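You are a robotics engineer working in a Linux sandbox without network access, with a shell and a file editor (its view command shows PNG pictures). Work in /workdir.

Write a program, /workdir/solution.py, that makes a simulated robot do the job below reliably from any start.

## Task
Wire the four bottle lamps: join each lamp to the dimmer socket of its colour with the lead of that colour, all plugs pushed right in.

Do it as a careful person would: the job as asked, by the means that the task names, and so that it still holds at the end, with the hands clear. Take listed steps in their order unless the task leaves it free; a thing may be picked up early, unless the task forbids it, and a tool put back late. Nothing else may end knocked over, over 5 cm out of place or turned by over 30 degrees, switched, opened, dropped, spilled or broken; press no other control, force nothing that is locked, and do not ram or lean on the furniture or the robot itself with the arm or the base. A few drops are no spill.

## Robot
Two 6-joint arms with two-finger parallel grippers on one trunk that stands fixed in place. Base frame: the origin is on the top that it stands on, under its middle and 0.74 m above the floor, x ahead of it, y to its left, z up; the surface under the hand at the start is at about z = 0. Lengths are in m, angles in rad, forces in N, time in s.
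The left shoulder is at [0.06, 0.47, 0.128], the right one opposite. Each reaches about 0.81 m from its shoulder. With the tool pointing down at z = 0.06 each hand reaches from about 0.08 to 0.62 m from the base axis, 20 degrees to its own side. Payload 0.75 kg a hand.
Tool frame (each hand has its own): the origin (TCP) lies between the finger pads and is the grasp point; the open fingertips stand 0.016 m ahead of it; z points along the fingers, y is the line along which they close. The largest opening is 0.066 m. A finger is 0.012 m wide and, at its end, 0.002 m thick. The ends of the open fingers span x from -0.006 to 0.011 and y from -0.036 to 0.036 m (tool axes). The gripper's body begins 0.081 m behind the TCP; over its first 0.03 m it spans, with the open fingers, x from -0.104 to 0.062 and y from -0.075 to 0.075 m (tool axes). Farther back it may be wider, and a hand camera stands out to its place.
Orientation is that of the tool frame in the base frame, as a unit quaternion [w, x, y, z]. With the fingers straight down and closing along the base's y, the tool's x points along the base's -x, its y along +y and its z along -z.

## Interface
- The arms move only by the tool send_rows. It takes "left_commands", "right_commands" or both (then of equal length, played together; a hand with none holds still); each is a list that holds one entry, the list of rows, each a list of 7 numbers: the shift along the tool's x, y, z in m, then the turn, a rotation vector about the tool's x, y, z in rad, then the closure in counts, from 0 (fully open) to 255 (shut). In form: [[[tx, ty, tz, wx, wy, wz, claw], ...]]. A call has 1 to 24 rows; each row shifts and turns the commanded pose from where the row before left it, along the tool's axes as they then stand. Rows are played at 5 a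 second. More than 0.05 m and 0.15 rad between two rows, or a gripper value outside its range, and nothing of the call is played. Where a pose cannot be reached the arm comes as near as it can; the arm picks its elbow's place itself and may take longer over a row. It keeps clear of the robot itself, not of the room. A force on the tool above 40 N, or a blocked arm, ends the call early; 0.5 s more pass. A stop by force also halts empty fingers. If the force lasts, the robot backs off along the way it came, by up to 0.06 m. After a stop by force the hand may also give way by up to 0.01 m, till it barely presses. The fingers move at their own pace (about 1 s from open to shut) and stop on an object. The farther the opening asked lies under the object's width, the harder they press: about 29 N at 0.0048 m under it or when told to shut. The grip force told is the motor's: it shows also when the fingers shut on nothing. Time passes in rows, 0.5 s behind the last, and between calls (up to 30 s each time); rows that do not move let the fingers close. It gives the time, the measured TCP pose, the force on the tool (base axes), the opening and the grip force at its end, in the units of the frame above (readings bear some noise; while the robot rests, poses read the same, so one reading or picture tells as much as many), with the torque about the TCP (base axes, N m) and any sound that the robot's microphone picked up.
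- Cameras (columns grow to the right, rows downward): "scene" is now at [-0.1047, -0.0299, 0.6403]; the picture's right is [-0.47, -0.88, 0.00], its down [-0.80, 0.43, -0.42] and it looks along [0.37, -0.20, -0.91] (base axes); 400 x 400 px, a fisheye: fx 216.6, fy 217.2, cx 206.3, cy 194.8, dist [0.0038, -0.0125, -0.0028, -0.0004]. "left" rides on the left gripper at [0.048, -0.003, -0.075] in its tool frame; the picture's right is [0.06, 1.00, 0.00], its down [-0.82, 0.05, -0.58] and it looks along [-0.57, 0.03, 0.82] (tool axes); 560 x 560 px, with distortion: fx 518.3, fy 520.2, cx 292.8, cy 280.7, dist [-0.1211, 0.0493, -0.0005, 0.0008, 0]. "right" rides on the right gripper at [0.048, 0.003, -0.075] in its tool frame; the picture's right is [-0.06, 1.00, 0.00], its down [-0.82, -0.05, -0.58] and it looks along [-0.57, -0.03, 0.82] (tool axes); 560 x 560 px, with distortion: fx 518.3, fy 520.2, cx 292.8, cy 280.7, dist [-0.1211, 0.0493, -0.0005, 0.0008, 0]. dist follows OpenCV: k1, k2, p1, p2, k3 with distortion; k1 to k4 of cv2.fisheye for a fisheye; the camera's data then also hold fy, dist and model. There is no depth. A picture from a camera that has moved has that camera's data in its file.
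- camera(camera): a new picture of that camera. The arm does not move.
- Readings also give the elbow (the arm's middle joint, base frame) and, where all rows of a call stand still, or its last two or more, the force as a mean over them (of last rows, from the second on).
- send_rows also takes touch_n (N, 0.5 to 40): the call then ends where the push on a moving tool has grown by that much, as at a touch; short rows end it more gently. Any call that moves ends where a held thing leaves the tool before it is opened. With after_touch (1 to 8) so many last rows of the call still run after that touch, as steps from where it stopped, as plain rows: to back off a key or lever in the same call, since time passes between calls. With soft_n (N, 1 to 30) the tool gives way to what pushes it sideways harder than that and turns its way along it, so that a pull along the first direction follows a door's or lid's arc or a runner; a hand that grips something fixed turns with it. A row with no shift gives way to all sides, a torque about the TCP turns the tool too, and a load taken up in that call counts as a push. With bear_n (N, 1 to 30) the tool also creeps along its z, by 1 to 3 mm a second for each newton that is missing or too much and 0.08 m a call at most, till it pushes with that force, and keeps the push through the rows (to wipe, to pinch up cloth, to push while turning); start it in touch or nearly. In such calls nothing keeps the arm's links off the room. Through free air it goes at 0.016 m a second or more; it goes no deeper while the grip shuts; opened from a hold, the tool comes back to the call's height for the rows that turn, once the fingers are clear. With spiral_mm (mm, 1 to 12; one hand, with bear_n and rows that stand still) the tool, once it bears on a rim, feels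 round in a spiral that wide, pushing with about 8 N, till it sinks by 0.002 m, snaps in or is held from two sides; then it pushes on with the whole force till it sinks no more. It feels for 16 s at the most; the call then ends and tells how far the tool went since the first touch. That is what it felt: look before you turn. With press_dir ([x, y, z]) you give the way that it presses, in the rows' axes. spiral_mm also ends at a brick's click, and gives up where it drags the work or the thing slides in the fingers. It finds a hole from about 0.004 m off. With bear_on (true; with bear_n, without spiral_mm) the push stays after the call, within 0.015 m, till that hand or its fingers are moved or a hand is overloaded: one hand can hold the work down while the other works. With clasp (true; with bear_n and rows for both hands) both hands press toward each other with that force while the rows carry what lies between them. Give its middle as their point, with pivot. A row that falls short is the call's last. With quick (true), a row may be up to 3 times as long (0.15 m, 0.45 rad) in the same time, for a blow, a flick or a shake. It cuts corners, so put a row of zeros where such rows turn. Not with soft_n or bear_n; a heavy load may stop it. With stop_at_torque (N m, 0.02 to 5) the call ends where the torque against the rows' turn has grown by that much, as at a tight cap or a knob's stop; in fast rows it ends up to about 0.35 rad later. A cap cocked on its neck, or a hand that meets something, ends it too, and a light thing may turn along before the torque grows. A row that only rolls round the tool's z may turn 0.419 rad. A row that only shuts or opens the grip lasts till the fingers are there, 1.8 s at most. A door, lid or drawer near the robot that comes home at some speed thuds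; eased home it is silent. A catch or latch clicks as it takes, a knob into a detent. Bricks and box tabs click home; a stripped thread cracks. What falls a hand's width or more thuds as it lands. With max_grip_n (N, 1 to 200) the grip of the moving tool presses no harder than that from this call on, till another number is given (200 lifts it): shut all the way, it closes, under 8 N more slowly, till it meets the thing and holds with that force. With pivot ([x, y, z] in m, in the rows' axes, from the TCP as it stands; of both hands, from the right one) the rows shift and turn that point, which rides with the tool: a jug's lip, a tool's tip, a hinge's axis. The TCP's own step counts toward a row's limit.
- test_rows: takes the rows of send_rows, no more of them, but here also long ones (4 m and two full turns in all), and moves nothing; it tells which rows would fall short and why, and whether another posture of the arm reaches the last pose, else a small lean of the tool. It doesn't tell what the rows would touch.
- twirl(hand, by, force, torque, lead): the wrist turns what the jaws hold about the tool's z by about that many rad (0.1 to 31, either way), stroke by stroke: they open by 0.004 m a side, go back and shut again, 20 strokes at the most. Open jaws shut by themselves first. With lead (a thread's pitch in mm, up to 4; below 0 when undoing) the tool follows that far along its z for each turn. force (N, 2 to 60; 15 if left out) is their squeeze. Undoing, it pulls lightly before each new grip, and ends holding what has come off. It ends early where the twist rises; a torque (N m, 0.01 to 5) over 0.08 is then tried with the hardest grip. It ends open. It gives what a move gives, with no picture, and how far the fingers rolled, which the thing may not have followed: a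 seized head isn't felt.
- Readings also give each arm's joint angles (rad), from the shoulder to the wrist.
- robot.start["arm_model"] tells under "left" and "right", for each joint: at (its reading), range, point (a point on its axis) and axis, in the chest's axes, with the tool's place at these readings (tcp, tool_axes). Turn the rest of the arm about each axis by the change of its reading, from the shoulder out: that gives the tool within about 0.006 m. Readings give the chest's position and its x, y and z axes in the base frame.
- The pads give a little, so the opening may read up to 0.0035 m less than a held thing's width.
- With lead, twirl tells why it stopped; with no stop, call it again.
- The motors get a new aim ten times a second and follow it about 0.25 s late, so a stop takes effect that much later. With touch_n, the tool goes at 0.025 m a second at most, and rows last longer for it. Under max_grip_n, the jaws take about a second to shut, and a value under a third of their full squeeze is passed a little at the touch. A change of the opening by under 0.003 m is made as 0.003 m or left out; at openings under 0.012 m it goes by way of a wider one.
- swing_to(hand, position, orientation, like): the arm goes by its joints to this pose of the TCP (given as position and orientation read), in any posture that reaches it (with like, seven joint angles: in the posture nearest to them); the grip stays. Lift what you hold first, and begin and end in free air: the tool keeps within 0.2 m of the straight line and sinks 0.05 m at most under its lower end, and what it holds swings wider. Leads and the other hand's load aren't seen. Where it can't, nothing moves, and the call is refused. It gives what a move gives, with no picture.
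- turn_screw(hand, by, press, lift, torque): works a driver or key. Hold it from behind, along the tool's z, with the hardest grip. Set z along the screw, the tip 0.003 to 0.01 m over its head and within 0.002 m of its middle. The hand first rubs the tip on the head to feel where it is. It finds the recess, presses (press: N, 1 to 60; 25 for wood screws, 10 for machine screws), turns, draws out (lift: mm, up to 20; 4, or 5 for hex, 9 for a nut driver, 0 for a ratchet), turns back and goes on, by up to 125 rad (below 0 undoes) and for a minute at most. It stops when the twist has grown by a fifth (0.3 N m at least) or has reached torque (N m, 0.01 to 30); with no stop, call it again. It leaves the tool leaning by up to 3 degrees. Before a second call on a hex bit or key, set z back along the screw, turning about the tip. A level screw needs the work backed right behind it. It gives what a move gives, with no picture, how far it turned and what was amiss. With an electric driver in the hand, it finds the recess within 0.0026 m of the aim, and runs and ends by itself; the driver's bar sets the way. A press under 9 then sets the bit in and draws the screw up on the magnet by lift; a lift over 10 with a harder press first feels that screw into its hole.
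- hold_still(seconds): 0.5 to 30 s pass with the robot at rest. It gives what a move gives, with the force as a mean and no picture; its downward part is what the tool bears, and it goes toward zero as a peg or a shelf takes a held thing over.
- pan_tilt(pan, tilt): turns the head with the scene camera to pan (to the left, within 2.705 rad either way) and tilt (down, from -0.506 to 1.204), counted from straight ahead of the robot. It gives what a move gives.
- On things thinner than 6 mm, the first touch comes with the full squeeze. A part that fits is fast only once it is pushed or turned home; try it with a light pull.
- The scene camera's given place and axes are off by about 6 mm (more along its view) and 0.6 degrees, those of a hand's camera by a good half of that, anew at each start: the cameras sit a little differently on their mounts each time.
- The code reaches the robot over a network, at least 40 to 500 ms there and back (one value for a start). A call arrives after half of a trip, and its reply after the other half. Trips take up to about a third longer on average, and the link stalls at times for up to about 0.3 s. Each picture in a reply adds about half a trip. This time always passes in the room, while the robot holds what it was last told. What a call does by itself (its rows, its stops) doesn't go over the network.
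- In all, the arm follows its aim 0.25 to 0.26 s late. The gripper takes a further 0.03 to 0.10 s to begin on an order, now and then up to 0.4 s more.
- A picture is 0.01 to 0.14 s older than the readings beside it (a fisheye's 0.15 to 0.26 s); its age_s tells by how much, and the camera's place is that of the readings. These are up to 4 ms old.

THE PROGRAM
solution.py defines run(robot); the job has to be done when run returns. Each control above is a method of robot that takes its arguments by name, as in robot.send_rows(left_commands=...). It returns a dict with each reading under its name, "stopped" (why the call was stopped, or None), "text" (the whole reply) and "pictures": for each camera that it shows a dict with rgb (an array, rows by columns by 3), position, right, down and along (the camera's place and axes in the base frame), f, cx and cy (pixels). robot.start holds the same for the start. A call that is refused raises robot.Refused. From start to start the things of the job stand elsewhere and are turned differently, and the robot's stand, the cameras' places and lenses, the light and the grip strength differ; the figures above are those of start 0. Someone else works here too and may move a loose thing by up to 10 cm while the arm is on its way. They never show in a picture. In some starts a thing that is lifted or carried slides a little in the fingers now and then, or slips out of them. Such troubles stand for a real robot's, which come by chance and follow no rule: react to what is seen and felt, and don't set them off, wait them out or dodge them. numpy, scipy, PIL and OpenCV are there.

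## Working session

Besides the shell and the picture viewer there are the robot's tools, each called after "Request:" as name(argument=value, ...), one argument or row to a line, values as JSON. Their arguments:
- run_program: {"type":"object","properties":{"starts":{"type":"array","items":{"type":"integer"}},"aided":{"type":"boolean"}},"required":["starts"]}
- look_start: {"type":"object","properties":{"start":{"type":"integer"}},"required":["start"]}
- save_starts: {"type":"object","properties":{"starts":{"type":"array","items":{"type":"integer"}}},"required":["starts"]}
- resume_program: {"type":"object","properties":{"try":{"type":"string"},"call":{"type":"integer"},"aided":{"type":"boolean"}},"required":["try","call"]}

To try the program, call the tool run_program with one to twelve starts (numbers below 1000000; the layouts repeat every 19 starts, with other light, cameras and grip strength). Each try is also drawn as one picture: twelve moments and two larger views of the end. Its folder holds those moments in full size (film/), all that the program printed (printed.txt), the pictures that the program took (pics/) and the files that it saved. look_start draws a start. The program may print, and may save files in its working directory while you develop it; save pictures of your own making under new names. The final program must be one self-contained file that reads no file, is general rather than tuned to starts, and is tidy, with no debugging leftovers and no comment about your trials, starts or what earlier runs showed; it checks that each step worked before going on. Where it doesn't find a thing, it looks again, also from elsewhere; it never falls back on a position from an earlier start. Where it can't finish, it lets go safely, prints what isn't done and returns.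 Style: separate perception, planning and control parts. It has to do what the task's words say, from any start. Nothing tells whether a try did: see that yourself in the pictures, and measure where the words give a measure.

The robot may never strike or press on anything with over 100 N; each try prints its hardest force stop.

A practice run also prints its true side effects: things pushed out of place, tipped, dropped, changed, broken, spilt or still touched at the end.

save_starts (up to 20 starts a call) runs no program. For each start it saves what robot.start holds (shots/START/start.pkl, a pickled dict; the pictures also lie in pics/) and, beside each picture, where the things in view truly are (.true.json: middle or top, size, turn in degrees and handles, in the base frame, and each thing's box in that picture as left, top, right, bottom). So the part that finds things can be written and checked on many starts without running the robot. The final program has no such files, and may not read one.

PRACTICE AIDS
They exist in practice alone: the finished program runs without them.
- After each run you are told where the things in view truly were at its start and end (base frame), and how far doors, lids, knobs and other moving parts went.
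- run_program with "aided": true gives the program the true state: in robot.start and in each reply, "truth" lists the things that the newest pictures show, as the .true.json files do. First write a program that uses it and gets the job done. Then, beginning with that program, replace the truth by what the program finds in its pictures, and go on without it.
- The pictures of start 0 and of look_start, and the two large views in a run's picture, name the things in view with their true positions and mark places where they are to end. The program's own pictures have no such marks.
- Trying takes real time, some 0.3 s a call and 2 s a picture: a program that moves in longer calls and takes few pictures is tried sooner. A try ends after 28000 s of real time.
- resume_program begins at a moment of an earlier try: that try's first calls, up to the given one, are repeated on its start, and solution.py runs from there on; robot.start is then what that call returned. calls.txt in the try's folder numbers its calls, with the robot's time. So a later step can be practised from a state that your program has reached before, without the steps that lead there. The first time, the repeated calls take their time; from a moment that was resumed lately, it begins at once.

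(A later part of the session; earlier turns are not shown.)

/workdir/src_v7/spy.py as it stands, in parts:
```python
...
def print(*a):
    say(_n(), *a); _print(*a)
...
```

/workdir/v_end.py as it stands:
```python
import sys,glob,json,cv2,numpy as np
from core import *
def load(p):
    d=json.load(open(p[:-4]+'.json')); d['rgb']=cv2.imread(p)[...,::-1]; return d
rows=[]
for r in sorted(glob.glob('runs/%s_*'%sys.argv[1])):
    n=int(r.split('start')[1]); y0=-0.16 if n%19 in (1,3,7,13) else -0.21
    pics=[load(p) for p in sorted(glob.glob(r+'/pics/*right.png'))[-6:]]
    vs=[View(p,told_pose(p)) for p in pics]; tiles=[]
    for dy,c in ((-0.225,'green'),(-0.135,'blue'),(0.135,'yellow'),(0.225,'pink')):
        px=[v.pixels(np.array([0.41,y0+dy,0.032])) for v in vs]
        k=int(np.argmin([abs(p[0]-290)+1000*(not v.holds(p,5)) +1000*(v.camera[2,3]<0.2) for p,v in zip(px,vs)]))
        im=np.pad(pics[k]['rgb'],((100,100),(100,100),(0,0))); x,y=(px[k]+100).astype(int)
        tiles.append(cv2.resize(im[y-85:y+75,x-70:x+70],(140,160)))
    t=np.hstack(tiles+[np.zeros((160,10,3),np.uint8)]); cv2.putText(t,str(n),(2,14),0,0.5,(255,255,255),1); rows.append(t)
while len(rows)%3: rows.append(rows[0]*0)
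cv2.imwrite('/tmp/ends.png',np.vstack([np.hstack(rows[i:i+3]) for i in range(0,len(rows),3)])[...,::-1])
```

Request:
run_program(
  starts=[41001,41002,41003,41004,41005,41006,41007,41008,41009,41010,41011,41012],
  aided=false,
)

```text
start 41001: the program ran to its end; ended at 689 s after 549 calls; force stops 0; side effects: none; picture: runs/033_start41001/film.png
truly, at the start (base frame, m): pink lead middle [0.297, 0.12, 0.003]; yellow lead middle [0.269, -0.099, 0.003]; yellow plug middle [0.382, -0.112, 0.006], turned -72.0 degrees; blue lead middle [0.221, -0.325, 0.003]; blue plug middle [0.295, -0.238, 0.006], turned -65.0 degrees; blue plug middle [0.335, -0.326, 0.006], turned -65.0 degrees; green lead middle [0.266, -0.457, 0.003]; green plug middle [0.376, -0.429, 0.006], turned -101.0 degrees; green plug middle [0.358, -0.523, 0.006], turned -101.0 degrees; sorter base middle [0.315, 0.39, 0.051], turned -90.0 degrees; coin sorter leaflet middle [0.584, 0.39, 0.133], turned -90.0 degrees; green coin tube middle [0.208, 0.498, 0.035], turned 90.0 degrees; purple coin tube middle [0.208, 0.444, 0.035], turned 90.0 degrees; pink coin tube middle [0.208, 0.39, 0.035], turned 90.0 degrees; tube holder middle [0.208, 0.39, 0.007], turned -90.0 degrees; blue coin tube middle [0.208, 0.336, 0.035], turned 90.0 degrees
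truly, at the end (base frame, m): pink lead middle [0.315, -0.089, 0.02]; pink plug middle [0.407, -0.192, 0.032], turned -90.0 degrees; yellow lead middle [0.305, -0.116, 0.016]; yellow plug middle [0.407, -0.075, 0.032], turned -90.0 degrees; yellow plug middle [0.407, -0.156, 0.032], turned -90.0 degrees; blue lead middle [0.305, -0.301, 0.018]; blue plug middle [0.407, -0.264, 0.033], turned -91.0 degrees; blue plug middle [0.407, -0.345, 0.032], turned -90.0 degrees; green lead middle [0.314, -0.33, 0.02]; green plug middle [0.406, -0.228, 0.032], turned -91.0 degrees; green plug middle [0.407, -0.435, 0.033], turned -90.0 degrees; sorter base middle [0.315, 0.39, 0.051], turned -90.0 degrees; coin sorter leaflet middle [0.584, 0.39, 0.133], turned -90.0 degrees; green coin tube middle [0.208, 0.498, 0.035], turned 90.0 degrees; purple coin tube middle [0.208, 0.444, 0.035], turned 90.0 degrees; pink coin tube middle [0.208, 0.39, 0.035], turned 90.0 degrees
setback: the grip on the pink lead is 0.0 mm wide
setback: the grip on the pink lead is 0.0 mm wide
All four lamps are wired to the dimmer.

start 41002: the program ran to its end; ended at 557 s after 508 calls; force stops 0; side effects: none; picture: runs/033_start41002/film.png
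truly, at the start (base frame, m): pink lead middle [0.188, -0.016, 0.003]; yellow lead middle [0.223, -0.23, 0.004]; yellow plug middle [0.322, -0.271, 0.006], turned -75.0 degrees; blue lead middle [0.189, -0.156, 0.003]; green lead middle [0.262, -0.385, 0.003]; green plug middle [0.362, -0.331, 0.006], turned -87.0 degrees; green plug middle [0.367, -0.427, 0.006], turned -87.0 degrees; coin sorter leaflet middle [0.584, 0.39, 0.133], turned -90.0 degrees; sorter base middle [0.315, 0.39, 0.051], turned -90.0 degrees; green coin tube middle [0.208, 0.498, 0.035], turned 90.0 degrees; purple coin tube middle [0.208, 0.444, 0.035], turned 90.0 degrees; pink coin tube middle [0.208, 0.39, 0.035], turned 90.0 degrees; blue coin tube middle [0.208, 0.336, 0.035], turned 90.0 degrees; tube holder middle [0.208, 0.39, 0.007], turned -90.0 degrees; yellow coin tube middle [0.208, 0.282, 0.035], turned 90.0 degrees; bottle-top hopper middle [0.235, 0.175, 0.028], turned 90.0 degrees
truly, at the end (base frame, m): pink lead middle [0.314, -0.088, 0.021]; pink plug middle [0.406, -0.192, 0.033], turned -91.0 degrees; yellow lead middle [0.305, -0.116, 0.016]; yellow plug middle [0.407, -0.075, 0.032], turned -90.0 degrees; yellow plug middle [0.407, -0.156, 0.032], turned -90.0 degrees; blue lead middle [0.305, -0.305, 0.018]; blue plug middle [0.406, -0.264, 0.033], turned -90.0 degrees; blue plug middle [0.406, -0.345, 0.033], turned -90.0 degrees; green lead middle [0.316, -0.33, 0.017]; green plug middle [0.407, -0.228, 0.032], turned -90.0 degrees; coin sorter leaflet middle [0.584, 0.39, 0.133], turned -90.0 degrees; sorter base middle [0.315, 0.39, 0.051], turned -90.0 degrees; green coin tube middle [0.208, 0.498, 0.035], turned 90.0 degrees; purple coin tube middle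 [0.208, 0.444, 0.035], turned 90.0 degrees; pink coin tube middle [0.208, 0.39, 0.035], turned 90.0 degrees; blue coin tube middle [0.208, 0.336, 0.035], turned 90.0 degrees
All four lamps are wired to the dimmer.

start 41003: the program ran to its end; ended at 449 s after 409 calls; force stops 0; side effects: none; picture: runs/033_start41003/film.png
truly, at the start (base frame, m): pink lead middle [0.168, -0.032, 0.003]; yellow lead middle [0.275, -0.045, 0.003]; blue lead middle [0.215, -0.235, 0.003]; blue plug middle [0.322, -0.273, 0.006], turned -84.0 degrees; green lead middle [0.237, -0.365, 0.003]; green plug middle [0.351, -0.357, 0.006], turned -111.0 degrees; green plug middle [0.316, -0.446, 0.006], turned -111.0 degrees; coin sorter leaflet middle [0.584, 0.44, 0.133], turned -90.0 degrees; sorter base middle [0.315, 0.44, 0.051], turned -90.0 degrees; pink coin tube middle [0.208, 0.44, 0.035], turned 90.0 degrees; purple coin tube middle [0.208, 0.494, 0.035], turned 90.0 degrees; green coin tube middle [0.208, 0.548, 0.035], turned 90.0 degrees; blue coin tube middle [0.208, 0.386, 0.035], turned 90.0 degrees; tube holder middle [0.208, 0.44, 0.007], turned -90.0 degrees; yellow coin tube middle [0.208, 0.332, 0.035], turned 90.0 degrees; bottle-top hopper middle [0.235, 0.225, 0.028], turned 90.0 degrees
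truly, at the end (base frame, m): pink lead middle [0.315, -0.039, 0.02]; pink plug middle [0.407, -0.142, 0.032], turned -90.0 degrees; yellow lead middle [0.305, -0.063, 0.016]; yellow plug middle [0.407, -0.106, 0.032], turned -90.0 degrees; blue lead middle [0.305, -0.253, 0.015]; blue plug middle [0.407, -0.214, 0.032], turned -90.0 degrees; blue plug middle [0.407, -0.295, 0.032], turned -90.0 degrees; green lead middle [0.314, -0.279, 0.02]; green plug middle [0.407, -0.178, 0.032], turned -91.0 degrees; coin sorter leaflet middle [0.584, 0.44, 0.133], turned -90.0 degrees; sorter base middle [0.315, 0.44, 0.051], turned -90.0 degrees; pink coin tube middle [0.208, 0.44, 0.035], turned 90.0 degrees; purple coin tube middle [0.208, 0.494, 0.035], turned 90.0 degrees; green coin tube middle [0.208, 0.548, 0.035], turned 90.0 degrees; blue coin tube middle [0.208, 0.386, 0.035], turned 90.0 degrees; tube holder middle [0.208, 0.44, 0.007], turned -90.0 degrees
All four lamps are wired to the dimmer.

start 41004: the program ran to its end; ended at 523 s after 454 calls; force stops 0; side effects: none; picture: runs/033_start41004/film.png
truly, at the start (base frame, m): pink lead middle [0.239, 0.023, 0.003]; pink plug middle [0.352, 0.037, 0.006], turned -108.0 degrees; yellow lead middle [0.228, -0.211, 0.004]; yellow plug middle [0.321, -0.277, 0.006], turned -101.0 degrees; blue lead middle [0.233, -0.261, 0.003]; blue plug middle [0.339, -0.219, 0.006], turned -94.0 degrees; blue plug middle [0.333, -0.315, 0.006], turned -94.0 degrees; green lead middle [0.286, -0.512, 0.003]; green plug middle [0.374, -0.44, 0.006], turned -75.0 degrees; green plug middle [0.398, -0.533, 0.006], turned -75.0 degrees; coin sorter leaflet middle [0.584, 0.39, 0.133],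 turned -90.0 degrees; sorter base middle [0.315, 0.39, 0.051], turned -90.0 degrees; green coin tube middle [0.208, 0.498, 0.035], turned 90.0 degrees; purple coin tube middle [0.208, 0.444, 0.035], turned 90.0 degrees; pink coin tube middle [0.208, 0.39, 0.035], turned 90.0 degrees; tube holder middle [0.208, 0.39, 0.007], turned -90.0 degrees
truly, at the end (base frame, m): pink lead middle [0.315, -0.088, 0.019]; pink plug middle [0.407, -0.192, 0.033], turned -91.0 degrees; yellow lead middle [0.305, -0.11, 0.017]; yellow plug middle [0.407, -0.075, 0.032], turned -90.0 degrees; yellow plug middle [0.407, -0.156, 0.032], turned -90.0 degrees; blue lead middle [0.305, -0.305, 0.017]; blue plug middle [0.406, -0.264, 0.032], turned -90.0 degrees; blue plug middle [0.407, -0.345, 0.033], turned -90.0 degrees; green lead middle [0.314, -0.33, 0.022]; green plug middle [0.406, -0.228, 0.032], turned -90.0 degrees; green plug middle [0.407, -0.435, 0.033], turned -91.0 degrees; coin sorter leaflet middle [0.584, 0.39, 0.133], turned -90.0 degrees; sorter base middle [0.315, 0.39, 0.051], turned -90.0 degrees; green coin tube middle [0.208, 0.498, 0.035], turned 90.0 degrees; purple coin tube middle [0.208, 0.444, 0.035], turned 90.0 degrees; pink coin tube middle [0.208, 0.39, 0.035], turned 90.0 degrees
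All four lamps are wired to the dimmer.

start 41005: the program ran to its end; ended at 719 s after 499 calls; force stops 0; side effects: none; picture: runs/033_start41005/film.png
truly, at the start (base frame, m): pink lead middle [0.185, -0.023, 0.003]; yellow lead middle [0.198, -0.143, 0.004]; yellow plug middle [0.311, -0.128, 0.006], turned -107.0 degrees; yellow plug middle [0.283, -0.219, 0.006], turned -108.0 degrees; blue lead middle [0.27, -0.198, 0.003]; blue plug middle [0.377, -0.158, 0.006], turned -94.0 degrees; blue plug middle [0.37, -0.253, 0.006], turned -94.0 degrees; green lead middle [0.316, -0.359, 0.003]; green plug middle [0.428, -0.339, 0.006], turned -105.0 degrees; green plug middle [0.403, -0.432, 0.006], turned -105.0 degrees; sorter base middle [0.315, 0.44, 0.051], turned -90.0 degrees; coin sorter leaflet middle [0.584, 0.44, 0.133], turned -90.0 degrees; pink coin tube middle [0.208, 0.44, 0.035], turned 90.0 degrees; purple coin tube middle [0.208, 0.494, 0.035], turned 90.0 degrees; green coin tube middle [0.208, 0.548, 0.035], turned 90.0 degrees; blue coin tube middle [0.208, 0.386, 0.035], turned 90.0 degrees
truly, at the end (base frame, m): pink lead middle [0.314, -0.039, 0.021]; pink plug middle [0.407, -0.142, 0.033], turned -90.0 degrees; yellow lead middle [0.305, -0.064, 0.017]; yellow plug middle [0.406, -0.025, 0.033], turned -90.0 degrees; yellow plug middle [0.407, -0.106, 0.032], turned -90.0 degrees; blue lead middle [0.305, -0.249, 0.017]; blue plug middle [0.406, -0.214, 0.032], turned -91.0 degrees; blue plug middle [0.406, -0.295, 0.033], turned -89.0 degrees; green lead middle [0.314, -0.282, 0.022]; green plug middle [0.407, -0.178, 0.032], turned -90.0 degrees; green plug middle [0.407, -0.385, 0.033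], turned -90.0 degrees; sorter base middle [0.315, 0.44, 0.051], turned -90.0 degrees; coin sorter leaflet middle [0.584, 0.44, 0.133], turned -90.0 degrees; pink coin tube middle [0.208, 0.44, 0.035], turned 90.0 degrees; purple coin tube middle [0.208, 0.494, 0.035], turned 90.0 degrees; green coin tube middle [0.208, 0.548, 0.035], turned 90.0 degrees
All four lamps are wired to the dimmer.

start 41006: the program ran to its end; ended at 748 s after 529 calls; force stops 1, the hardest at 40 N; side effects: none; picture: runs/033_start41006/film.png
truly, at the start (base frame, m): pink lead middle [0.209, -0.062, 0.003]; yellow lead middle [0.227, -0.205, 0.003]; yellow plug middle [0.339, -0.185, 0.006], turned -105.0 degrees; yellow plug middle [0.315, -0.278, 0.006], turned -105.0 degrees; blue lead middle [0.268, -0.4, 0.003]; blue plug middle [0.345, -0.323, 0.006], turned -73.0 degrees; blue plug middle [0.386, -0.41, 0.006], turned -71.0 degrees; green lead middle [0.259, -0.422, 0.004]; green plug middle [0.363, -0.364, 0.006], turned -83.0 degrees; green plug middle [0.36, -0.459, 0.006], turned -81.0 degrees; sorter base middle [0.315, 0.39, 0.051], turned -90.0 degrees; coin sorter leaflet middle [0.584, 0.39, 0.133], turned -90.0 degrees; green coin tube middle [0.208, 0.498, 0.035], turned 90.0 degrees; purple coin tube middle [0.208, 0.444, 0.035], turned 90.0 degrees; pink coin tube middle [0.208, 0.39, 0.035], turned 90.0 degrees; tube holder middle [0.208, 0.39, 0.007], turned -90.0 degrees
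truly, at the end (base frame, m): pink lead middle [0.315, -0.089, 0.02]; pink plug middle [0.406, -0.192, 0.032], turned -90.0 degrees; yellow lead middle [0.305, -0.113, 0.015]; yellow plug middle [0.407, -0.075, 0.032], turned -90.0 degrees; yellow plug middle [0.407, -0.156, 0.032], turned -90.0 degrees; blue lead middle [0.305, -0.302, 0.016]; blue plug middle [0.407, -0.264, 0.032], turned -90.0 degrees; blue plug middle [0.407, -0.345, 0.032], turned -89.0 degrees; green lead middle [0.315, -0.33, 0.019]; green plug middle [0.407, -0.228, 0.032], turned -90.0 degrees; sorter base middle [0.315, 0.39, 0.051], turned -90.0 degrees; coin sorter leaflet middle [0.584, 0.39, 0.133], turned -90.0 degrees; green coin tube middle [0.208, 0.498, 0.035], turned 90.0 degrees; purple coin tube middle [0.208, 0.444, 0.035], turned 90.0 degrees; pink coin tube middle [0.208, 0.39, 0.035], turned 90.0 degrees; tube holder middle [0.208, 0.39, 0.007], turned -90.0 degrees
All four lamps are wired to the dimmer.

start 41007: the program ran to its end; ended at 601 s after 456 calls; force stops 0; side effects: none; picture: runs/033_start41007/film.png
truly, at the start (base frame, m): pink lead middle [0.207, -0.083, 0.004]; pink plug middle [0.307, -0.137, 0.006], turned -93.0 degrees; yellow lead middle [0.234, -0.128, 0.003]; yellow plug middle [0.344, -0.1, 0.006], turned -101.0 degrees; yellow plug middle [0.327, -0.194, 0.006], turned -101.0 degrees; blue lead middle [0.271, -0.283, 0.003]; blue plug middle [0.373, -0.231, 0.006], turned -88.0 degrees; blue plug middle [0.376, -0.327, 0.006], turned -88.0 degrees; green lead middle [0.263, -0.414, 0.003]; green plug middle [0.377, -0.414, 0.006], turned -115.0 degrees; green plug middle [0.336, -0.5, 0.006], turned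 -115.0 degrees; sorter base middle [0.315, 0.39, 0.051], turned -90.0 degrees; coin sorter leaflet middle [0.584, 0.39, 0.133], turned -90.0 degrees; green coin tube middle [0.208, 0.498, 0.035], turned 90.0 degrees; purple coin tube middle [0.208, 0.444, 0.035], turned 90.0 degrees; pink coin tube middle [0.208, 0.39, 0.035], turned 90.0 degrees
truly, at the end (base frame, m): pink lead middle [0.315, -0.088, 0.02]; pink plug middle [0.407, -0.192, 0.032], turned -91.0 degrees; yellow lead middle [0.305, -0.12, 0.015]; yellow plug middle [0.407, -0.075, 0.032], turned -90.0 degrees; yellow plug middle [0.407, -0.156, 0.032], turned -90.0 degrees; blue lead middle [0.305, -0.305, 0.016]; blue plug middle [0.406, -0.264, 0.032], turned -90.0 degrees; blue plug middle [0.407, -0.345, 0.032], turned -90.0 degrees; green lead middle [0.315, -0.33, 0.022]; green plug middle [0.407, -0.228, 0.032], turned -90.0 degrees; sorter base middle [0.315, 0.39, 0.051], turned -90.0 degrees; coin sorter leaflet middle [0.584, 0.39, 0.133], turned -90.0 degrees; green coin tube middle [0.208, 0.498, 0.035], turned 90.0 degrees; purple coin tube middle [0.208, 0.444, 0.035], turned 90.0 degrees; pink coin tube middle [0.208, 0.39, 0.035], turned 90.0 degrees; tube holder middle [0.208, 0.39, 0.007], turned -90.0 degrees
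All four lamps are wired to the dimmer.

start 41008: the program ran to its end; ended at 528 s after 484 calls; force stops 0; side effects: none; picture: runs/033_start41008/film.png
truly, at the start (base frame, m): pink lead middle [0.234, -0.107, 0.004]; pink plug middle [0.34, -0.142, 0.006], turned -87.0 degrees; yellow lead middle [0.242, -0.086, 0.003]; yellow plug middle [0.354, -0.102, 0.006], turned -123.0 degrees; yellow plug middle [0.304, -0.183, 0.007], turned -126.0 degrees; blue lead middle [0.237, -0.261, 0.003]; blue plug middle [0.348, -0.24, 0.006], turned -104.0 degrees; blue plug middle [0.325, -0.333, 0.006], turned -104.0 degrees; green lead middle [0.207, -0.324, 0.004]; green plug middle [0.317, -0.292, 0.006], turned -99.0 degrees; green plug middle [0.301, -0.387, 0.006], turned -100.0 degrees; sorter base middle [0.315, 0.39, 0.051], turned -90.0 degrees; coin sorter leaflet middle [0.584, 0.39, 0.133], turned -90.0 degrees; green coin tube middle [0.208, 0.498, 0.035], turned 90.0 degrees; purple coin tube middle [0.208, 0.444, 0.035], turned 90.0 degrees; pink coin tube middle [0.208, 0.39, 0.035], turned 90.0 degrees
truly, at the end (base frame, m): pink lead middle [0.315, -0.088, 0.018]; pink plug middle [0.407, -0.192, 0.032], turned -91.0 degrees; yellow lead middle [0.305, -0.117, 0.013]; yellow plug middle [0.406, -0.156, 0.031], turned -90.0 degrees; blue lead middle [0.305, -0.299, 0.016]; blue plug middle [0.406, -0.264, 0.033], turned -91.0 degrees; blue plug middle [0.407, -0.345, 0.031], turned -89.0 degrees; green lead middle [0.315, -0.331, 0.02]; green plug middle [0.407, -0.228, 0.032], turned -90.0 degrees; sorter base middle [0.315, 0.39, 0.051], turned -90.0 degrees; coin sorter leaflet middle [0.584, 0.39, 0.133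], turned -90.0 degrees; green coin tube middle [0.208, 0.498, 0.035], turned 90.0 degrees; purple coin tube middle [0.208, 0.444, 0.035], turned 90.0 degrees; pink coin tube middle [0.208, 0.39, 0.035], turned 90.0 degrees; tube holder middle [0.208, 0.39, 0.007], turned -90.0 degrees; blue coin tube middle [0.208, 0.336, 0.035], turned 90.0 degrees
All four lamps are wired to the dimmer.

start 41009: the program ran to its end; ended at 690 s after 502 calls; force stops 0; side effects: none; picture: runs/033_start41009/film.png
truly, at the start (base frame, m): pink lead middle [0.232, 0.091, 0.004]; yellow lead middle [0.278, -0.008, 0.003]; blue lead middle [0.275, -0.286, 0.003]; blue plug middle [0.336, -0.19, 0.006], turned -57.0 degrees; blue plug middle [0.388, -0.271, 0.006], turned -58.0 degrees; green lead middle [0.244, -0.345, 0.004]; green plug middle [0.311, -0.253, 0.006], turned -59.0 degrees; green plug middle [0.357, -0.336, 0.006], turned -62.0 degrees; coin sorter leaflet middle [0.584, 0.44, 0.133], turned -90.0 degrees; sorter base middle [0.315, 0.44, 0.051], turned -90.0 degrees; pink coin tube middle [0.208, 0.44, 0.035], turned 90.0 degrees; purple coin tube middle [0.208, 0.494, 0.035], turned 90.0 degrees; green coin tube middle [0.208, 0.548, 0.035], turned 90.0 degrees; blue coin tube middle [0.208, 0.386, 0.035], turned 90.0 degrees; tube holder middle [0.208, 0.44, 0.007], turned -90.0 degrees; yellow coin tube middle [0.208, 0.332, 0.035], turned 90.0 degrees
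truly, at the end (base frame, m): pink lead middle [0.316, -0.035, 0.015]; pink plug middle [0.407, -0.142, 0.032], turned -91.0 degrees; yellow lead middle [0.315, -0.04, 0.016]; yellow plug middle [0.407, -0.025, 0.032], turned -91.0 degrees; yellow plug middle [0.407, -0.106, 0.032], turned -90.0 degrees; blue lead middle [0.305, -0.254, 0.015]; blue plug middle [0.407, -0.214, 0.032], turned -90.0 degrees; blue plug middle [0.407, -0.295, 0.032], turned -90.0 degrees; green lead middle [0.315, -0.28, 0.021]; green plug middle [0.407, -0.178, 0.032], turned -90.0 degrees; coin sorter leaflet middle [0.584, 0.44, 0.133], turned -90.0 degrees; sorter base middle [0.315, 0.44, 0.051], turned -90.0 degrees; pink coin tube middle [0.208, 0.44, 0.035], turned 90.0 degrees; purple coin tube middle [0.208, 0.494, 0.035], turned 90.0 degrees; green coin tube middle [0.208, 0.548, 0.035], turned 90.0 degrees; blue coin tube middle [0.208, 0.386, 0.035], turned 90.0 degrees
setback: the pink plug sits too badly in the fingers for its lamp
All four lamps are wired to the dimmer.

start 41010: the program ran to its end; ended at 661 s after 533 calls; force stops 0; side effects: none; picture: runs/033_start41010/film.png
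truly, at the start (base frame, m): pink lead middle [0.287, 0.111, 0.003]; yellow lead middle [0.254, -0.207, 0.003]; yellow plug middle [0.352, -0.264, 0.006], turned -95.0 degrees; blue lead middle [0.239, -0.249, 0.004]; blue plug middle [0.341, -0.301, 0.006], turned -92.0 degrees; green lead middle [0.273, -0.415, 0.003]; green plug middle [0.359, -0.341, 0.006], turned -74.0 degrees; green plug middle [0.385, -0.433, 0.006], turned -74.0 degrees; coin sorter leaflet middle [0.584, 0.39, 0.133], turned -90.0 degrees; sorter base middle [0.315, 0.39, 0.051], turned -90.0 degrees; green coin tube middle [0.208, 0.498, 0.035], turned 90.0 degrees; purple coin tube middle [0.208, 0.444, 0.035], turned 90.0 degrees; pink coin tube middle [0.208, 0.39, 0.035], turned 90.0 degrees; tube holder middle [0.208, 0.39, 0.007], turned -90.0 degrees; blue coin tube middle [0.208, 0.336, 0.035], turned 90.0 degrees; yellow coin tube middle [0.208, 0.282, 0.035], turned 90.0 degrees
truly, at the end (base frame, m): pink lead middle [0.315, -0.088, 0.02]; pink plug middle [0.406, -0.191, 0.032], turned -91.0 degrees; yellow lead middle [0.311, -0.143, 0.017]; yellow plug middle [0.406, -0.075, 0.032], turned -89.0 degrees; yellow plug middle [0.407, -0.156, 0.032], turned -89.0 degrees; blue lead middle [0.32, -0.264, 0.018]; blue plug middle [0.407, -0.264, 0.032], turned -91.0 degrees; blue plug middle [0.407, -0.345, 0.032], turned -91.0 degrees; green lead middle [0.314, -0.331, 0.019]; green plug middle [0.406, -0.228, 0.032], turned -90.0 degrees; coin sorter leaflet middle [0.584, 0.39, 0.133], turned -90.0 degrees; sorter base middle [0.315, 0.39, 0.051], turned -90.0 degrees; green coin tube middle [0.208, 0.498, 0.035], turned 90.0 degrees; purple coin tube middle [0.208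, 0.444, 0.035], turned 90.0 degrees; pink coin tube middle [0.208, 0.39, 0.035], turned 90.0 degrees; tube holder middle [0.208, 0.39, 0.007], turned -90.0 degrees
setback: the pink plug sits too badly in the fingers for its lamp
All four lamps are wired to the dimmer.

start 41011: the program ran to its end; ended at 579 s after 523 calls; force stops 0; side effects: none; picture: runs/033_start41011/film.png
truly, at the start (base frame, m): pink lead middle [0.165, 0.008, 0.003]; yellow lead middle [0.249, -0.157, 0.004]; yellow plug middle [0.344, -0.091, 0.006], turned -76.0 degrees; yellow plug middle [0.355, -0.173, 0.007], turned -72.0 degrees; blue lead middle [0.261, -0.241, 0.004]; blue plug middle [0.37, -0.237, 0.006], turned -112.0 degrees; blue plug middle [0.346, -0.318, 0.006], turned -111.0 degrees; green lead middle [0.343, -0.425, 0.003]; green plug middle [0.452, -0.391, 0.006], turned -98.0 degrees; sorter base middle [0.315, 0.39, 0.051], turned -90.0 degrees; coin sorter leaflet middle [0.584, 0.39, 0.133], turned -90.0 degrees; green coin tube middle [0.208, 0.498, 0.035], turned 90.0 degrees; purple coin tube middle [0.208, 0.444, 0.035], turned 90.0 degrees; pink coin tube middle [0.208, 0.39, 0.035], turned 90.0 degrees; tube holder middle [0.208, 0.39, 0.007], turned -90.0 degrees; blue coin tube middle [0.208, 0.336, 0.035], turned 90.0 degrees
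truly, at the end (base frame, m): pink lead middle [0.315, -0.09, 0.02]; pink plug middle [0.407, -0.192, 0.032], turned -90.0 degrees; yellow lead middle [0.312, -0.144, 0.017]; yellow plug middle [0.406, -0.156, 0.032], turned -90.0 degrees; blue lead middle [0.319, -0.265, 0.019]; blue plug middle [0.407, -0.264, 0.032], turned -90.0 degrees; blue plug middle [0.406, -0.345, 0.033], turned -91.0 degrees; green lead middle [0.314, -0.331, 0.022]; green plug middle [0.406, -0.228, 0.032], turned -90.0 degrees; sorter base middle [0.315, 0.39, 0.051], turned -90.0 degrees; coin sorter leaflet middle [0.584, 0.39, 0.133], turned -90.0 degrees; green coin tube middle [0.208, 0.498, 0.035], turned 90.0 degrees; purple coin tube middle [0.208, 0.444, 0.035], turned 90.0 degrees; pink coin tube middle [0.208, 0.39, 0.035], turned 90.0 degrees; tube holder middle [0.208, 0.39, 0.007], turned -90.0 degrees; blue coin tube middle [0.208, 0.336, 0.035], turned 90.0 degrees
All four lamps are wired to the dimmer.

start 41012: the program ran to its end; ended at 674 s after 467 calls; force stops 0; side effects: none; picture: runs/033_start41012/film.png
truly, at the start (base frame, m): pink lead middle [0.21, 0.057, 0.003]; yellow lead middle [0.273, -0.136, 0.003]; blue lead middle [0.249, -0.283, 0.003]; blue plug middle [0.355, -0.324, 0.006], turned -87.0 degrees; green lead middle [0.141, -0.283, 0.003]; coin sorter leaflet middle [0.584, 0.39, 0.133], turned -90.0 degrees; sorter base middle [0.315, 0.39, 0.051], turned -90.0 degrees; green coin tube middle [0.208, 0.498, 0.035], turned 90.0 degrees; purple coin tube middle [0.208, 0.444, 0.035], turned 90.0 degrees; pink coin tube middle [0.208, 0.39, 0.035], turned 90.0 degrees; tube holder middle [0.208, 0.39, 0.007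], turned -90.0 degrees; blue coin tube middle [0.208, 0.336, 0.035], turned 90.0 degrees; yellow coin tube middle [0.208, 0.282, 0.035], turned 90.0 degrees; bottle-top hopper middle [0.235, 0.175, 0.028], turned 90.0 degrees
truly, at the end (base frame, m): pink lead middle [0.315, -0.089, 0.02]; pink plug middle [0.407, -0.192, 0.032], turned -91.0 degrees; yellow lead middle [0.305, -0.114, 0.017]; yellow plug middle [0.407, -0.075, 0.033], turned -90.0 degrees; yellow plug middle [0.407, -0.156, 0.032], turned -90.0 degrees; blue lead middle [0.305, -0.301, 0.015]; blue plug middle [0.406, -0.264, 0.032], turned -90.0 degrees; blue plug middle [0.407, -0.345, 0.032], turned -90.0 degrees; green lead middle [0.314, -0.331, 0.021]; green plug middle [0.407, -0.228, 0.032], turned -90.0 degrees; green plug middle [0.407, -0.435, 0.033], turned -91.0 degrees; coin sorter leaflet middle [0.584, 0.39, 0.133], turned -90.0 degrees; sorter base middle [0.315, 0.39, 0.051], turned -90.0 degrees; green coin tube middle [0.208, 0.498, 0.035], turned 90.0 degrees; purple coin tube middle [0.208, 0.444, 0.035], turned 90.0 degrees; pink coin tube middle [0.208, 0.39, 0.035], turned 90.0 degrees
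All four lamps are wired to the dimmer.
```

```bash
cd /workdir && python3 v_end.py 033 && cp /tmp/ends.png /tmp/ends033.png && grep -n -i -B2 -A3 "stop" runs/033_start41006/calls.txt | head -40; ls runs/033_start41006
```

```text
calls.txt
film
film.png
pics
printed.txt
solution.py
```

View /tmp/ends033.png

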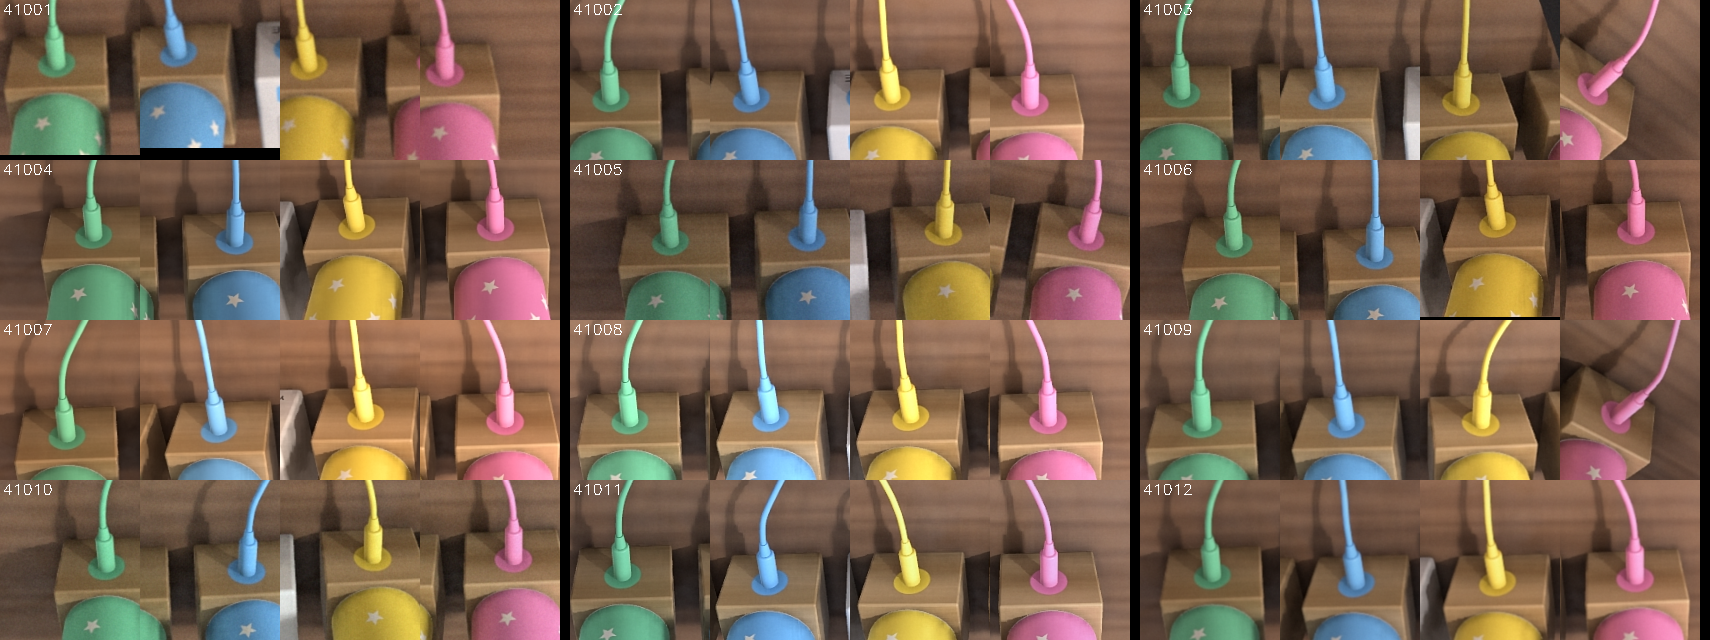

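View /workdir/runs/033_start41010/film.png

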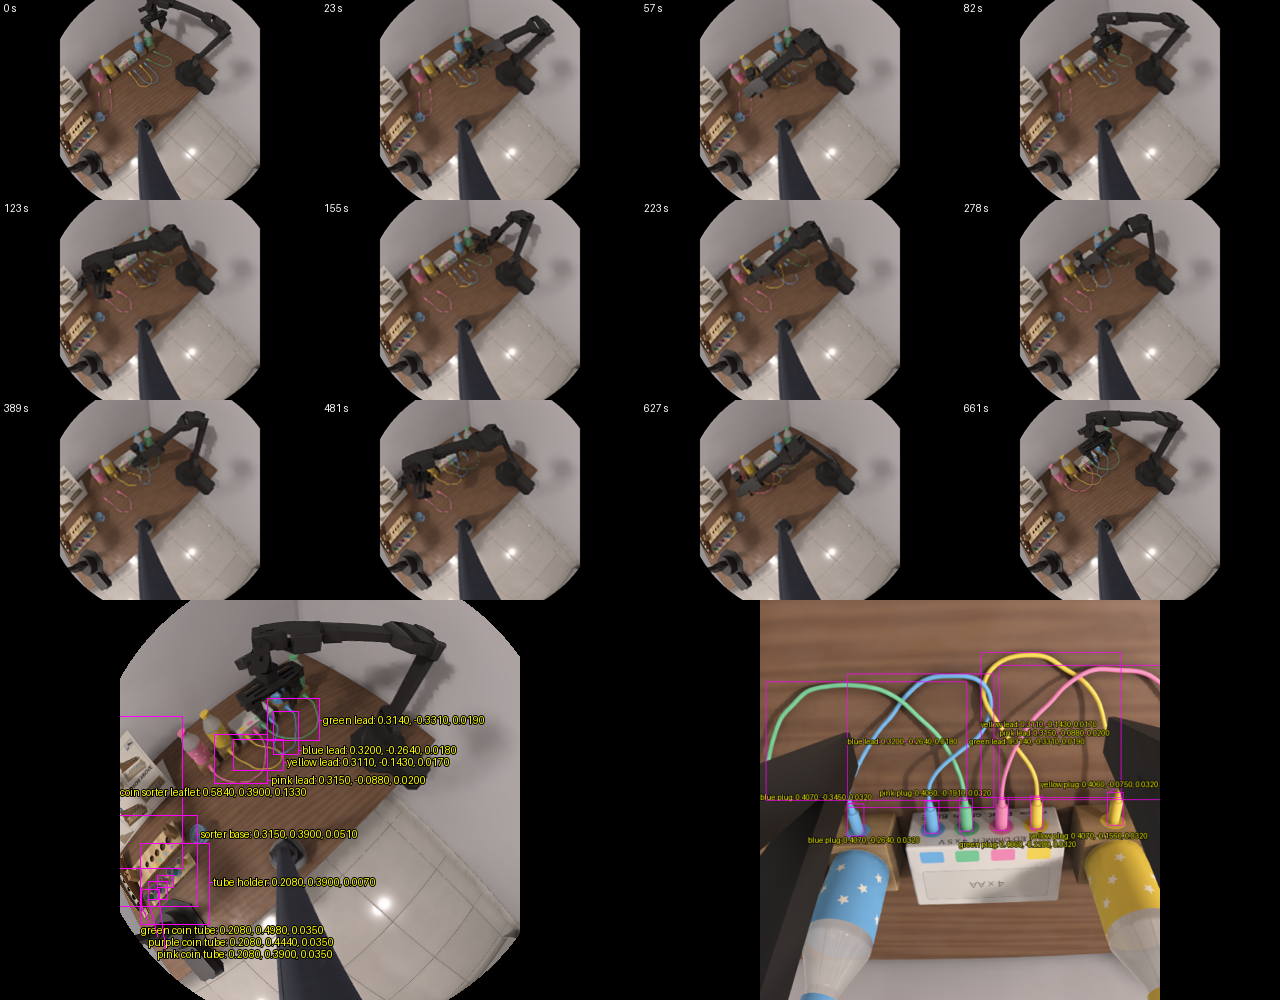

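```bash
cd /workdir && head -5 runs/033_start41006/calls.txt; awk '{ $1=""; print }' runs/033_start41006/calls.txt | sed 's/[0-9.]\+/N/g' | sort | uniq -c | sort -rn | head; cat runs/033_start41006/printed.txt; ls runs/033_start41006/pics | wc -l
```

```text
1 0.8 s test_rows
2 3.5 s send_rows
3 3.8 s camera
4 4.4 s test_rows
5 7.2 s send_rows
    304  N s send_rows
    123  N s test_rows
    102  N s camera
All four lamps are wired to the dimmer.
210
```

```bash
cd /workdir && python3 - <<'E'
L=[l.split() for l in open('runs/033_start41006/calls.txt')]
t0=0;out=[]
for l in L:
    t=float(l[1]); out.append((int(l[0]),l[3][0],round(t-t0,1))); t0=t
line=''
for n,k,d in out:
    if k=='c' and line and not line.rstrip().endswith(')c'):
        print(line); line=''
    line+=' %s%d(%.1f)'%(k,n,d) if k!='t' else ''
print(line)
E
```

```text
 s2(2.7)
 c3(0.3) s5(2.8)
 c6(0.3) s8(2.4)
 c9(0.3) s11(2.2)
 c12(0.4) s14(2.2)
 c15(0.4) s17(2.3)
 c18(0.3) s20(2.4)
 c21(0.4) s23(2.5)
 c24(0.3) s26(2.6)
 c27(0.3) s28(2.2)
 c29(0.4) s30(2.3)
 c31(0.3) s33(2.6)
 c34(0.4) s36(3.0)
 c37(0.3) s39(2.3)
 c40(0.4) s42(2.3)
 c43(0.4) s45(2.3)
 c46(0.3) s48(2.3)
 c49(0.4) s50(6.5) s52(4.0) s53(1.8)
 c54(0.4) s55(1.9) s56(1.9) s57(1.6) s59(2.3) s61(2.5) s62(1.6)
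 c63(0.4) s64(2.1) s65(1.0) s66(1.0) s67(1.1) s68(1.0) s69(1.1) s70(1.1) s71(1.0) s72(1.1) s73(1.1) s74(1.4) s76(2.2) s78(3.3)
 c79(0.4) s81(2.9)
 c82(0.3) s84(2.2)
 c85(0.4) s87(2.3)
 c88(0.3) s90(2.3)
 c91(0.3) s93(2.2)
 c94(0.4) s95(8.0) s97(4.3) s98(1.8)
 c99(0.3) s100(1.9) s101(1.9) s102(1.0) s103(1.5) s105(4.5) s106(1.4) s108(2.3) s110(3.5)
 c111(0.4) s113(2.3)
 c114(0.3) s116(2.2)
 c117(0.4) s119(2.2)
 c120(0.4) s122(2.3)
 c123(0.4) s125(2.8)
 c126(0.4) s127(6.7) s129(3.0) s130(1.8)
 c131(0.4) s132(1.9) s133(1.1) s134(2.0) s135(1.0) s136(1.1) s137(1.5) s138(1.5) s140(2.3) s142(3.9) s143(1.7)
 c144(0.3) s145(2.2) s146(1.0) s147(1.1) s148(1.0) s149(1.0) s150(1.1) s151(1.1) s152(1.1) s153(1.1) s154(1.0) s155(1.1) s156(1.5) s158(2.2) s160(3.5)
 c161(0.3) s163(2.8)
 c164(0.4) s166(2.3)
 c167(0.3) s169(2.2)
 c170(0.4) s172(2.3)
 c173(0.3) s175(2.2)
 c176(0.3) s177(7.0) s179(3.8) s180(1.9)
 c181(0.3) s182(1.9) s183(2.0) s184(1.0) s185(1.0) s186(1.5) s188(2.3) s190(3.2) s191(1.7)
 c192(0.3) s193(2.1) s194(1.1) s195(1.1) s196(1.0) s197(1.1) s198(1.1) s199(1.0) s200(1.1) s201(1.0) s202(1.2) s203(1.5) s205(2.2) s207(3.2)
 c208(0.4) s210(2.8)
 c211(0.4) s213(2.2)
 c214(0.4) s216(2.3)
 c217(0.3) s219(2.2)
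 c220(0.3) s222(2.2)
 c223(0.4) s224(7.4) s226(3.0) s227(1.9)
 c228(0.3) s229(2.0) s230(1.1) s231(1.8) s232(1.1) s233(1.7) s235(2.2) s237(2.3) s238(1.7)
 c239(0.3) s240(2.3) s241(1.1) s242(1.0) s243(1.1) s244(1.1) s245(1.1) s246(1.1) s247(1.1) s248(1.1) s249(1.0) s250(1.0) s251(1.1) s252(1.5) s254(2.3) s256(3.0)
 c257(0.3) s259(2.2)
 c260(0.4) s262(2.3)
 c263(0.4) s265(2.3)
 c266(0.3) s268(2.5)
 c269(0.3) s271(2.9)
 c272(0.5) s273(9.4) s275(4.6) s276(1.8)
 c277(0.4) s278(1.9) s279(1.8) s280(1.2) s281(1.0) s282(1.0) s283(1.7) s285(2.6) s286(1.5) s288(2.4) s290(1.5) s292(5.6)
 c293(0.4) s294(2.3)
 c295(0.3) s297(2.3)
 c298(0.3) s300(2.3)
 c301(0.4) s303(2.3)
 c304(0.3) s306(2.9)
 c307(0.3) s308(8.1) s310(4.9) s311(1.9)
 c312(0.3) s313(1.9) s314(1.8) s315(1.0) s316(1.5) s318(4.2) s319(1.5) s321(2.3) s323(2.8)
 c324(0.4) s326(2.3)
 c327(0.3) s329(2.3)
 c330(0.3) s332(2.3)
 c333(0.3) s335(2.3)
 c336(0.4) s338(2.9)
 c339(0.3) s340(7.0) s342(4.2) s343(1.9)
 c344(0.4) s345(1.9) s346(1.8) s347(1.7) s349(2.3) s351(3.4) s352(1.7)
 c353(0.4) s354(2.0) s355(1.1) s356(1.3) s357(1.1) s358(1.0) s359(1.2) s360(1.1) s361(1.0) s362(1.1) s363(1.0) s364(1.0) s365(1.1) s366(1.5) s368(2.3) s370(3.7)
 c371(0.3) s373(2.3)
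 c374(0.3) s376(2.3)
 c377(0.3) s379(2.2)
 c380(0.3) s382(2.3)
 c383(0.3) s385(2.8)
 c386(0.4) s387(6.8) s389(4.2) s390(1.9)
 c391(0.4) s392(1.9) s393(1.9) s394(1.1) s395(1.4) s397(2.3) s399(2.7) s400(1.7)
 c401(0.3) s402(2.2) s403(1.0) s404(1.1) s405(1.0) s406(1.1) s407(1.0) s408(1.1) s409(1.0) s410(1.1) s411(1.0) s412(1.1) s413(1.5) s415(2.3) s417(3.8)
 c418(0.4) s420(2.3)
 c421(0.4) s423(2.2)
 c424(0.4) s426(2.2)
 c427(0.4) s429(2.2)
 c430(0.4) s432(2.9)
 c433(0.3) s434(7.1) s436(3.2) s437(1.9)
 c438(0.4) s439(2.0) s440(1.2) s441(1.0) s442(1.9) s443(1.7) s445(2.2) s447(4.3) s448(1.7)
 c449(0.4) s450(2.1) s451(1.1) s452(1.1) s453(1.0) s454(1.1) s455(1.0) s456(1.2) s457(1.0) s458(1.0) s459(1.1) s460(1.5) s462(2.2) s464(3.2)
 c465(0.4) s467(2.9)
 c468(0.3) s470(2.3)
 c471(0.3) s473(2.2)
 c474(0.4) s476(2.2)
 c477(0.4) s479(2.3)
 c480(0.3) s481(6.7) s483(3.4) s484(1.9)
 c485(0.4) s486(1.9) s487(1.9) s488(1.7) s490(2.2) s492(2.9) s493(1.6)
 c494(0.4) s495(2.1) s496(1.0) s497(1.1) s498(1.3) s499(1.2) s500(1.1) s501(1.0) s502(1.3) s503(1.0) s504(1.1) s505(1.0) s506(1.1) s507(1.4) s509(2.2) s511(3.3)
 c512(0.3) s514(2.2)
 c515(0.4) s517(2.3)
 c518(0.3) s520(2.2)
 c521(0.4) s523(2.3)
 c524(0.3) s526(2.9)
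 c527(0.3) s529(3.0)
```

```bash
cd /workdir && cat src/spy.py && cat tr.sh && python3 build.py dev spy
```

```text
import traceback as _tb
_out = []
def say(*a):
    _out.append(' '.join(str(x) for x in a))
def _wrap(owner, name, after=None, before=None):
    get = (lambda: owner[name]) if isinstance(owner, dict) else (lambda: getattr(owner, name))
    f = get()
    def g(*a, **k):
        if before: before(*a, **k)
        r = f(*a, **k)
        if after: after(r, *a, **k)
        return r
    if isinstance(owner, dict): owner[name] = g
    else: setattr(owner, name, g)
_spy = [None]
def _n(): return '[%d]' % len(_spy[0].calls)
def _mm(v): return np.round(np.array(v) * 1000, 1)
def _cal(r, job):
    e = job.arm.body.errors
    say(_n(), 'cal', np.degrees(e[:6]), _mm(e[6:9]), np.degrees(e[9:12]))
    say('  sockets', ' '.join('%s%s %.1f,%.1f' % (k[0][0], k[1][0], *(within(job.row.frame, p)[:2] * 1000)) for k, p in job.sockets.items()))
_wrap(Job, 'calibrate', _cal)
_wrap(Calibration, 'update', lambda r, c: note('cal', errors=c.body.errors, places=dict(c.places), sightings=list(c.sightings), tips=c.fingertips, miss=r))
def _step(r, pl):
    say(_n(), 'ends', ' '.join('%s%s(%.0f,%.0f,%s)' % (e.colour[0], e.socket[1][0], *(e.place[:2] * 1000), '%.0f' % np.degrees(yaw_of(e.plug.frame[:3, 0])) if e.plug else '?') for e in pl.ends), 'under:', *[e.colour[0] + e.socket[1][0] for e in pl.ends if pl.table.overhung(e.colour, e.frame)])
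    t = pl.table; im = np.where(t.seen[..., None], 70, 0).astype(np.uint8).repeat(3, 2); im[t.clutter] = 200
    for c, rgb in zip(COLOURS, ((255, 110, 170), (240, 210, 40), (60, 200, 100), (70, 150, 255))): im[t.leads[c]] = rgb
    im[t.arches] //= 2
    px = lambda p: tuple(int(v) for v in t.cells(np.array(p))[::-1])
    for e in pl.ends:
        cv2.circle(im, px(e.place), 9, (255, 255, 255) if e.plug else (255, 0, 0), 1)
    for e in pl.ends:
        if not e.plug or r and r.way and r.grip.end is e:
            for p in t.cord_from(e.colour, e.frame): cv2.circle(im, px(p), 1, (255, 255, 255), -1)
    if r:
        g = r.grip
        say('  STEP', g.end.colour, g.end.socket[1], 'MOVE' if r.way else 'plug', 'run %.2f open %.0f tilt %.0f flip %d cost %.2f turn %.0f' % (g.run, g.opening * 1000, np.degrees(g.tilt), g.flip, g.cost, np.degrees(yaw_of(g.offset[:3, 0]))), _mm(g.offset[:2, 3]), _mm(g.frame[:2, 3]), *(['->', _mm(r.way[-1][:2, 3])] if r.way else []))
        cv2.line(im, px(apply(g.frame, (0, 0.014, 0))), px(apply(g.frame, (0, -0.014, 0))), (255, 0, 0), 2)
        if r.way:
            for a, b in zip([g.tool] + r.way, r.way): cv2.line(im, px(a[:3, 3]), px(b[:3, 3]), (255, 255, 255), 1)
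    else: say('  NO STEP')
    note('map', im=cv2.imencode('.png', im[::-1, ::-1])[1], n=len(_spy[0].calls))
_wrap(Planner, 'next_step', _step)
def _refind(r, plug, view):
    say('  ' + _n(), 'refind', *([_mm(within(plug.frame, r[:3, 3])), 'dip %.0f' % (-np.degrees(np.arcsin(r[2, 0])))] if r is not None else [None]))
_wrap(globals(), 'refind_plug', _refind)
def _held(r, view, colour, expected):
    if r is None: say('  ' + _n(), 'held None'); return
    d = np.linalg.inv(expected) @ r.frame
    say('  ' + _n(), 'held', _mm(d[:3, 3]), np.degrees(Rotation.from_matrix(d[:3, :3]).as_rotvec())[1:].round(1), 'q%.2f' % r.quality)
    note('inhand', frame=r.frame, camera=view.camera, colour=colour)
_wrap(globals(), 'find_held_plug', _held)
_wrap(Job, 'take', lambda r, job, g: say('  ' + _n(), 'took w %.1f f %.0f fz %.0f miss' % (job.arm.width * 1000, _spy[0].calls[-1][2]['right_grasp_force'], job.arm.force[2]), _mm(job.arm.miss(g.tool, PAD))))
_push = []
_wrap(Arm, 'push', lambda r, arm, goal, d, f: _push.append('%d' % (-arm.force @ d)))
def _home0(job, socket, held, most):
    _push.clear(); _push.append(_mm(within(socket, apply(job.arm.tool @ held, PIN_TIP))))
_wrap(Job, 'push_home', lambda r, job, socket, held, most: say('  ' + _n(), 'push', 'OK' if r else 'FAIL', 'roll %.0f' % np.degrees(np.arcsin(socket[2, 1])), _push[0], '->', _mm(within(socket, apply(job.arm.tool @ held, PIN_TIP))), ' '.join(_push[1:])), _home0)
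_print = print
def print(*a):
    say(_n(), *a); _print(*a)
_run = run
def run(robot):
    spy = _spy[0] = Spy(robot); t0 = _time.process_time()
    try:
        _run(spy)
    except Exception:
        say(_tb.format_exc()); raise
    finally:
        say('cpu %.0f s; sounds' % (_time.process_time() - t0), [(i + 1, l[7:]) for i, c in enumerate(spy.calls) for l in c[2].get('text', '').splitlines() if l.startswith('heard') and l != 'heard: snap'])
        if type(robot).__name__ != 'Fake':
            open('trace.txt', 'w').write('\n'.join(_out) + '\n')
            _pickle.dump(dict(start=robot.start, calls=spy.calls, log=LOG), open('log.pkl', 'wb'))

_sock = []
_wrap(globals(), 'standing_out', lambda r, v, c, seated: _sock.append('%s:%.1f' % (c[0], 1000 * r)) if r is not None else None)
_wrap(Job, 'check_sockets', lambda r, job, v: say(_n(), 'sockets', len(job.plugged), ' '.join(_sock), list(r)), lambda job, v: _sock.clear())
_wrap(Arm, 'read', lambda r, arm, reply: [say(_n(), 'ARM', l[:100]) for l in reply['text'].splitlines() if _spy[0] and ('leant' in l or l.startswith('stopped'))])
_wrap(Job, 'draw_out', None, lambda job, name: say('  DRAW OUT', name))
#!/bin/bash
# tr.sh N [pattern]: traces of run number N
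for r in /workdir/runs/$1_*; do echo "== $(basename $r)"; grep -v '^  sockets' $r/trace.txt | grep -E "${2:-.}" | cut -c1-190; done
```

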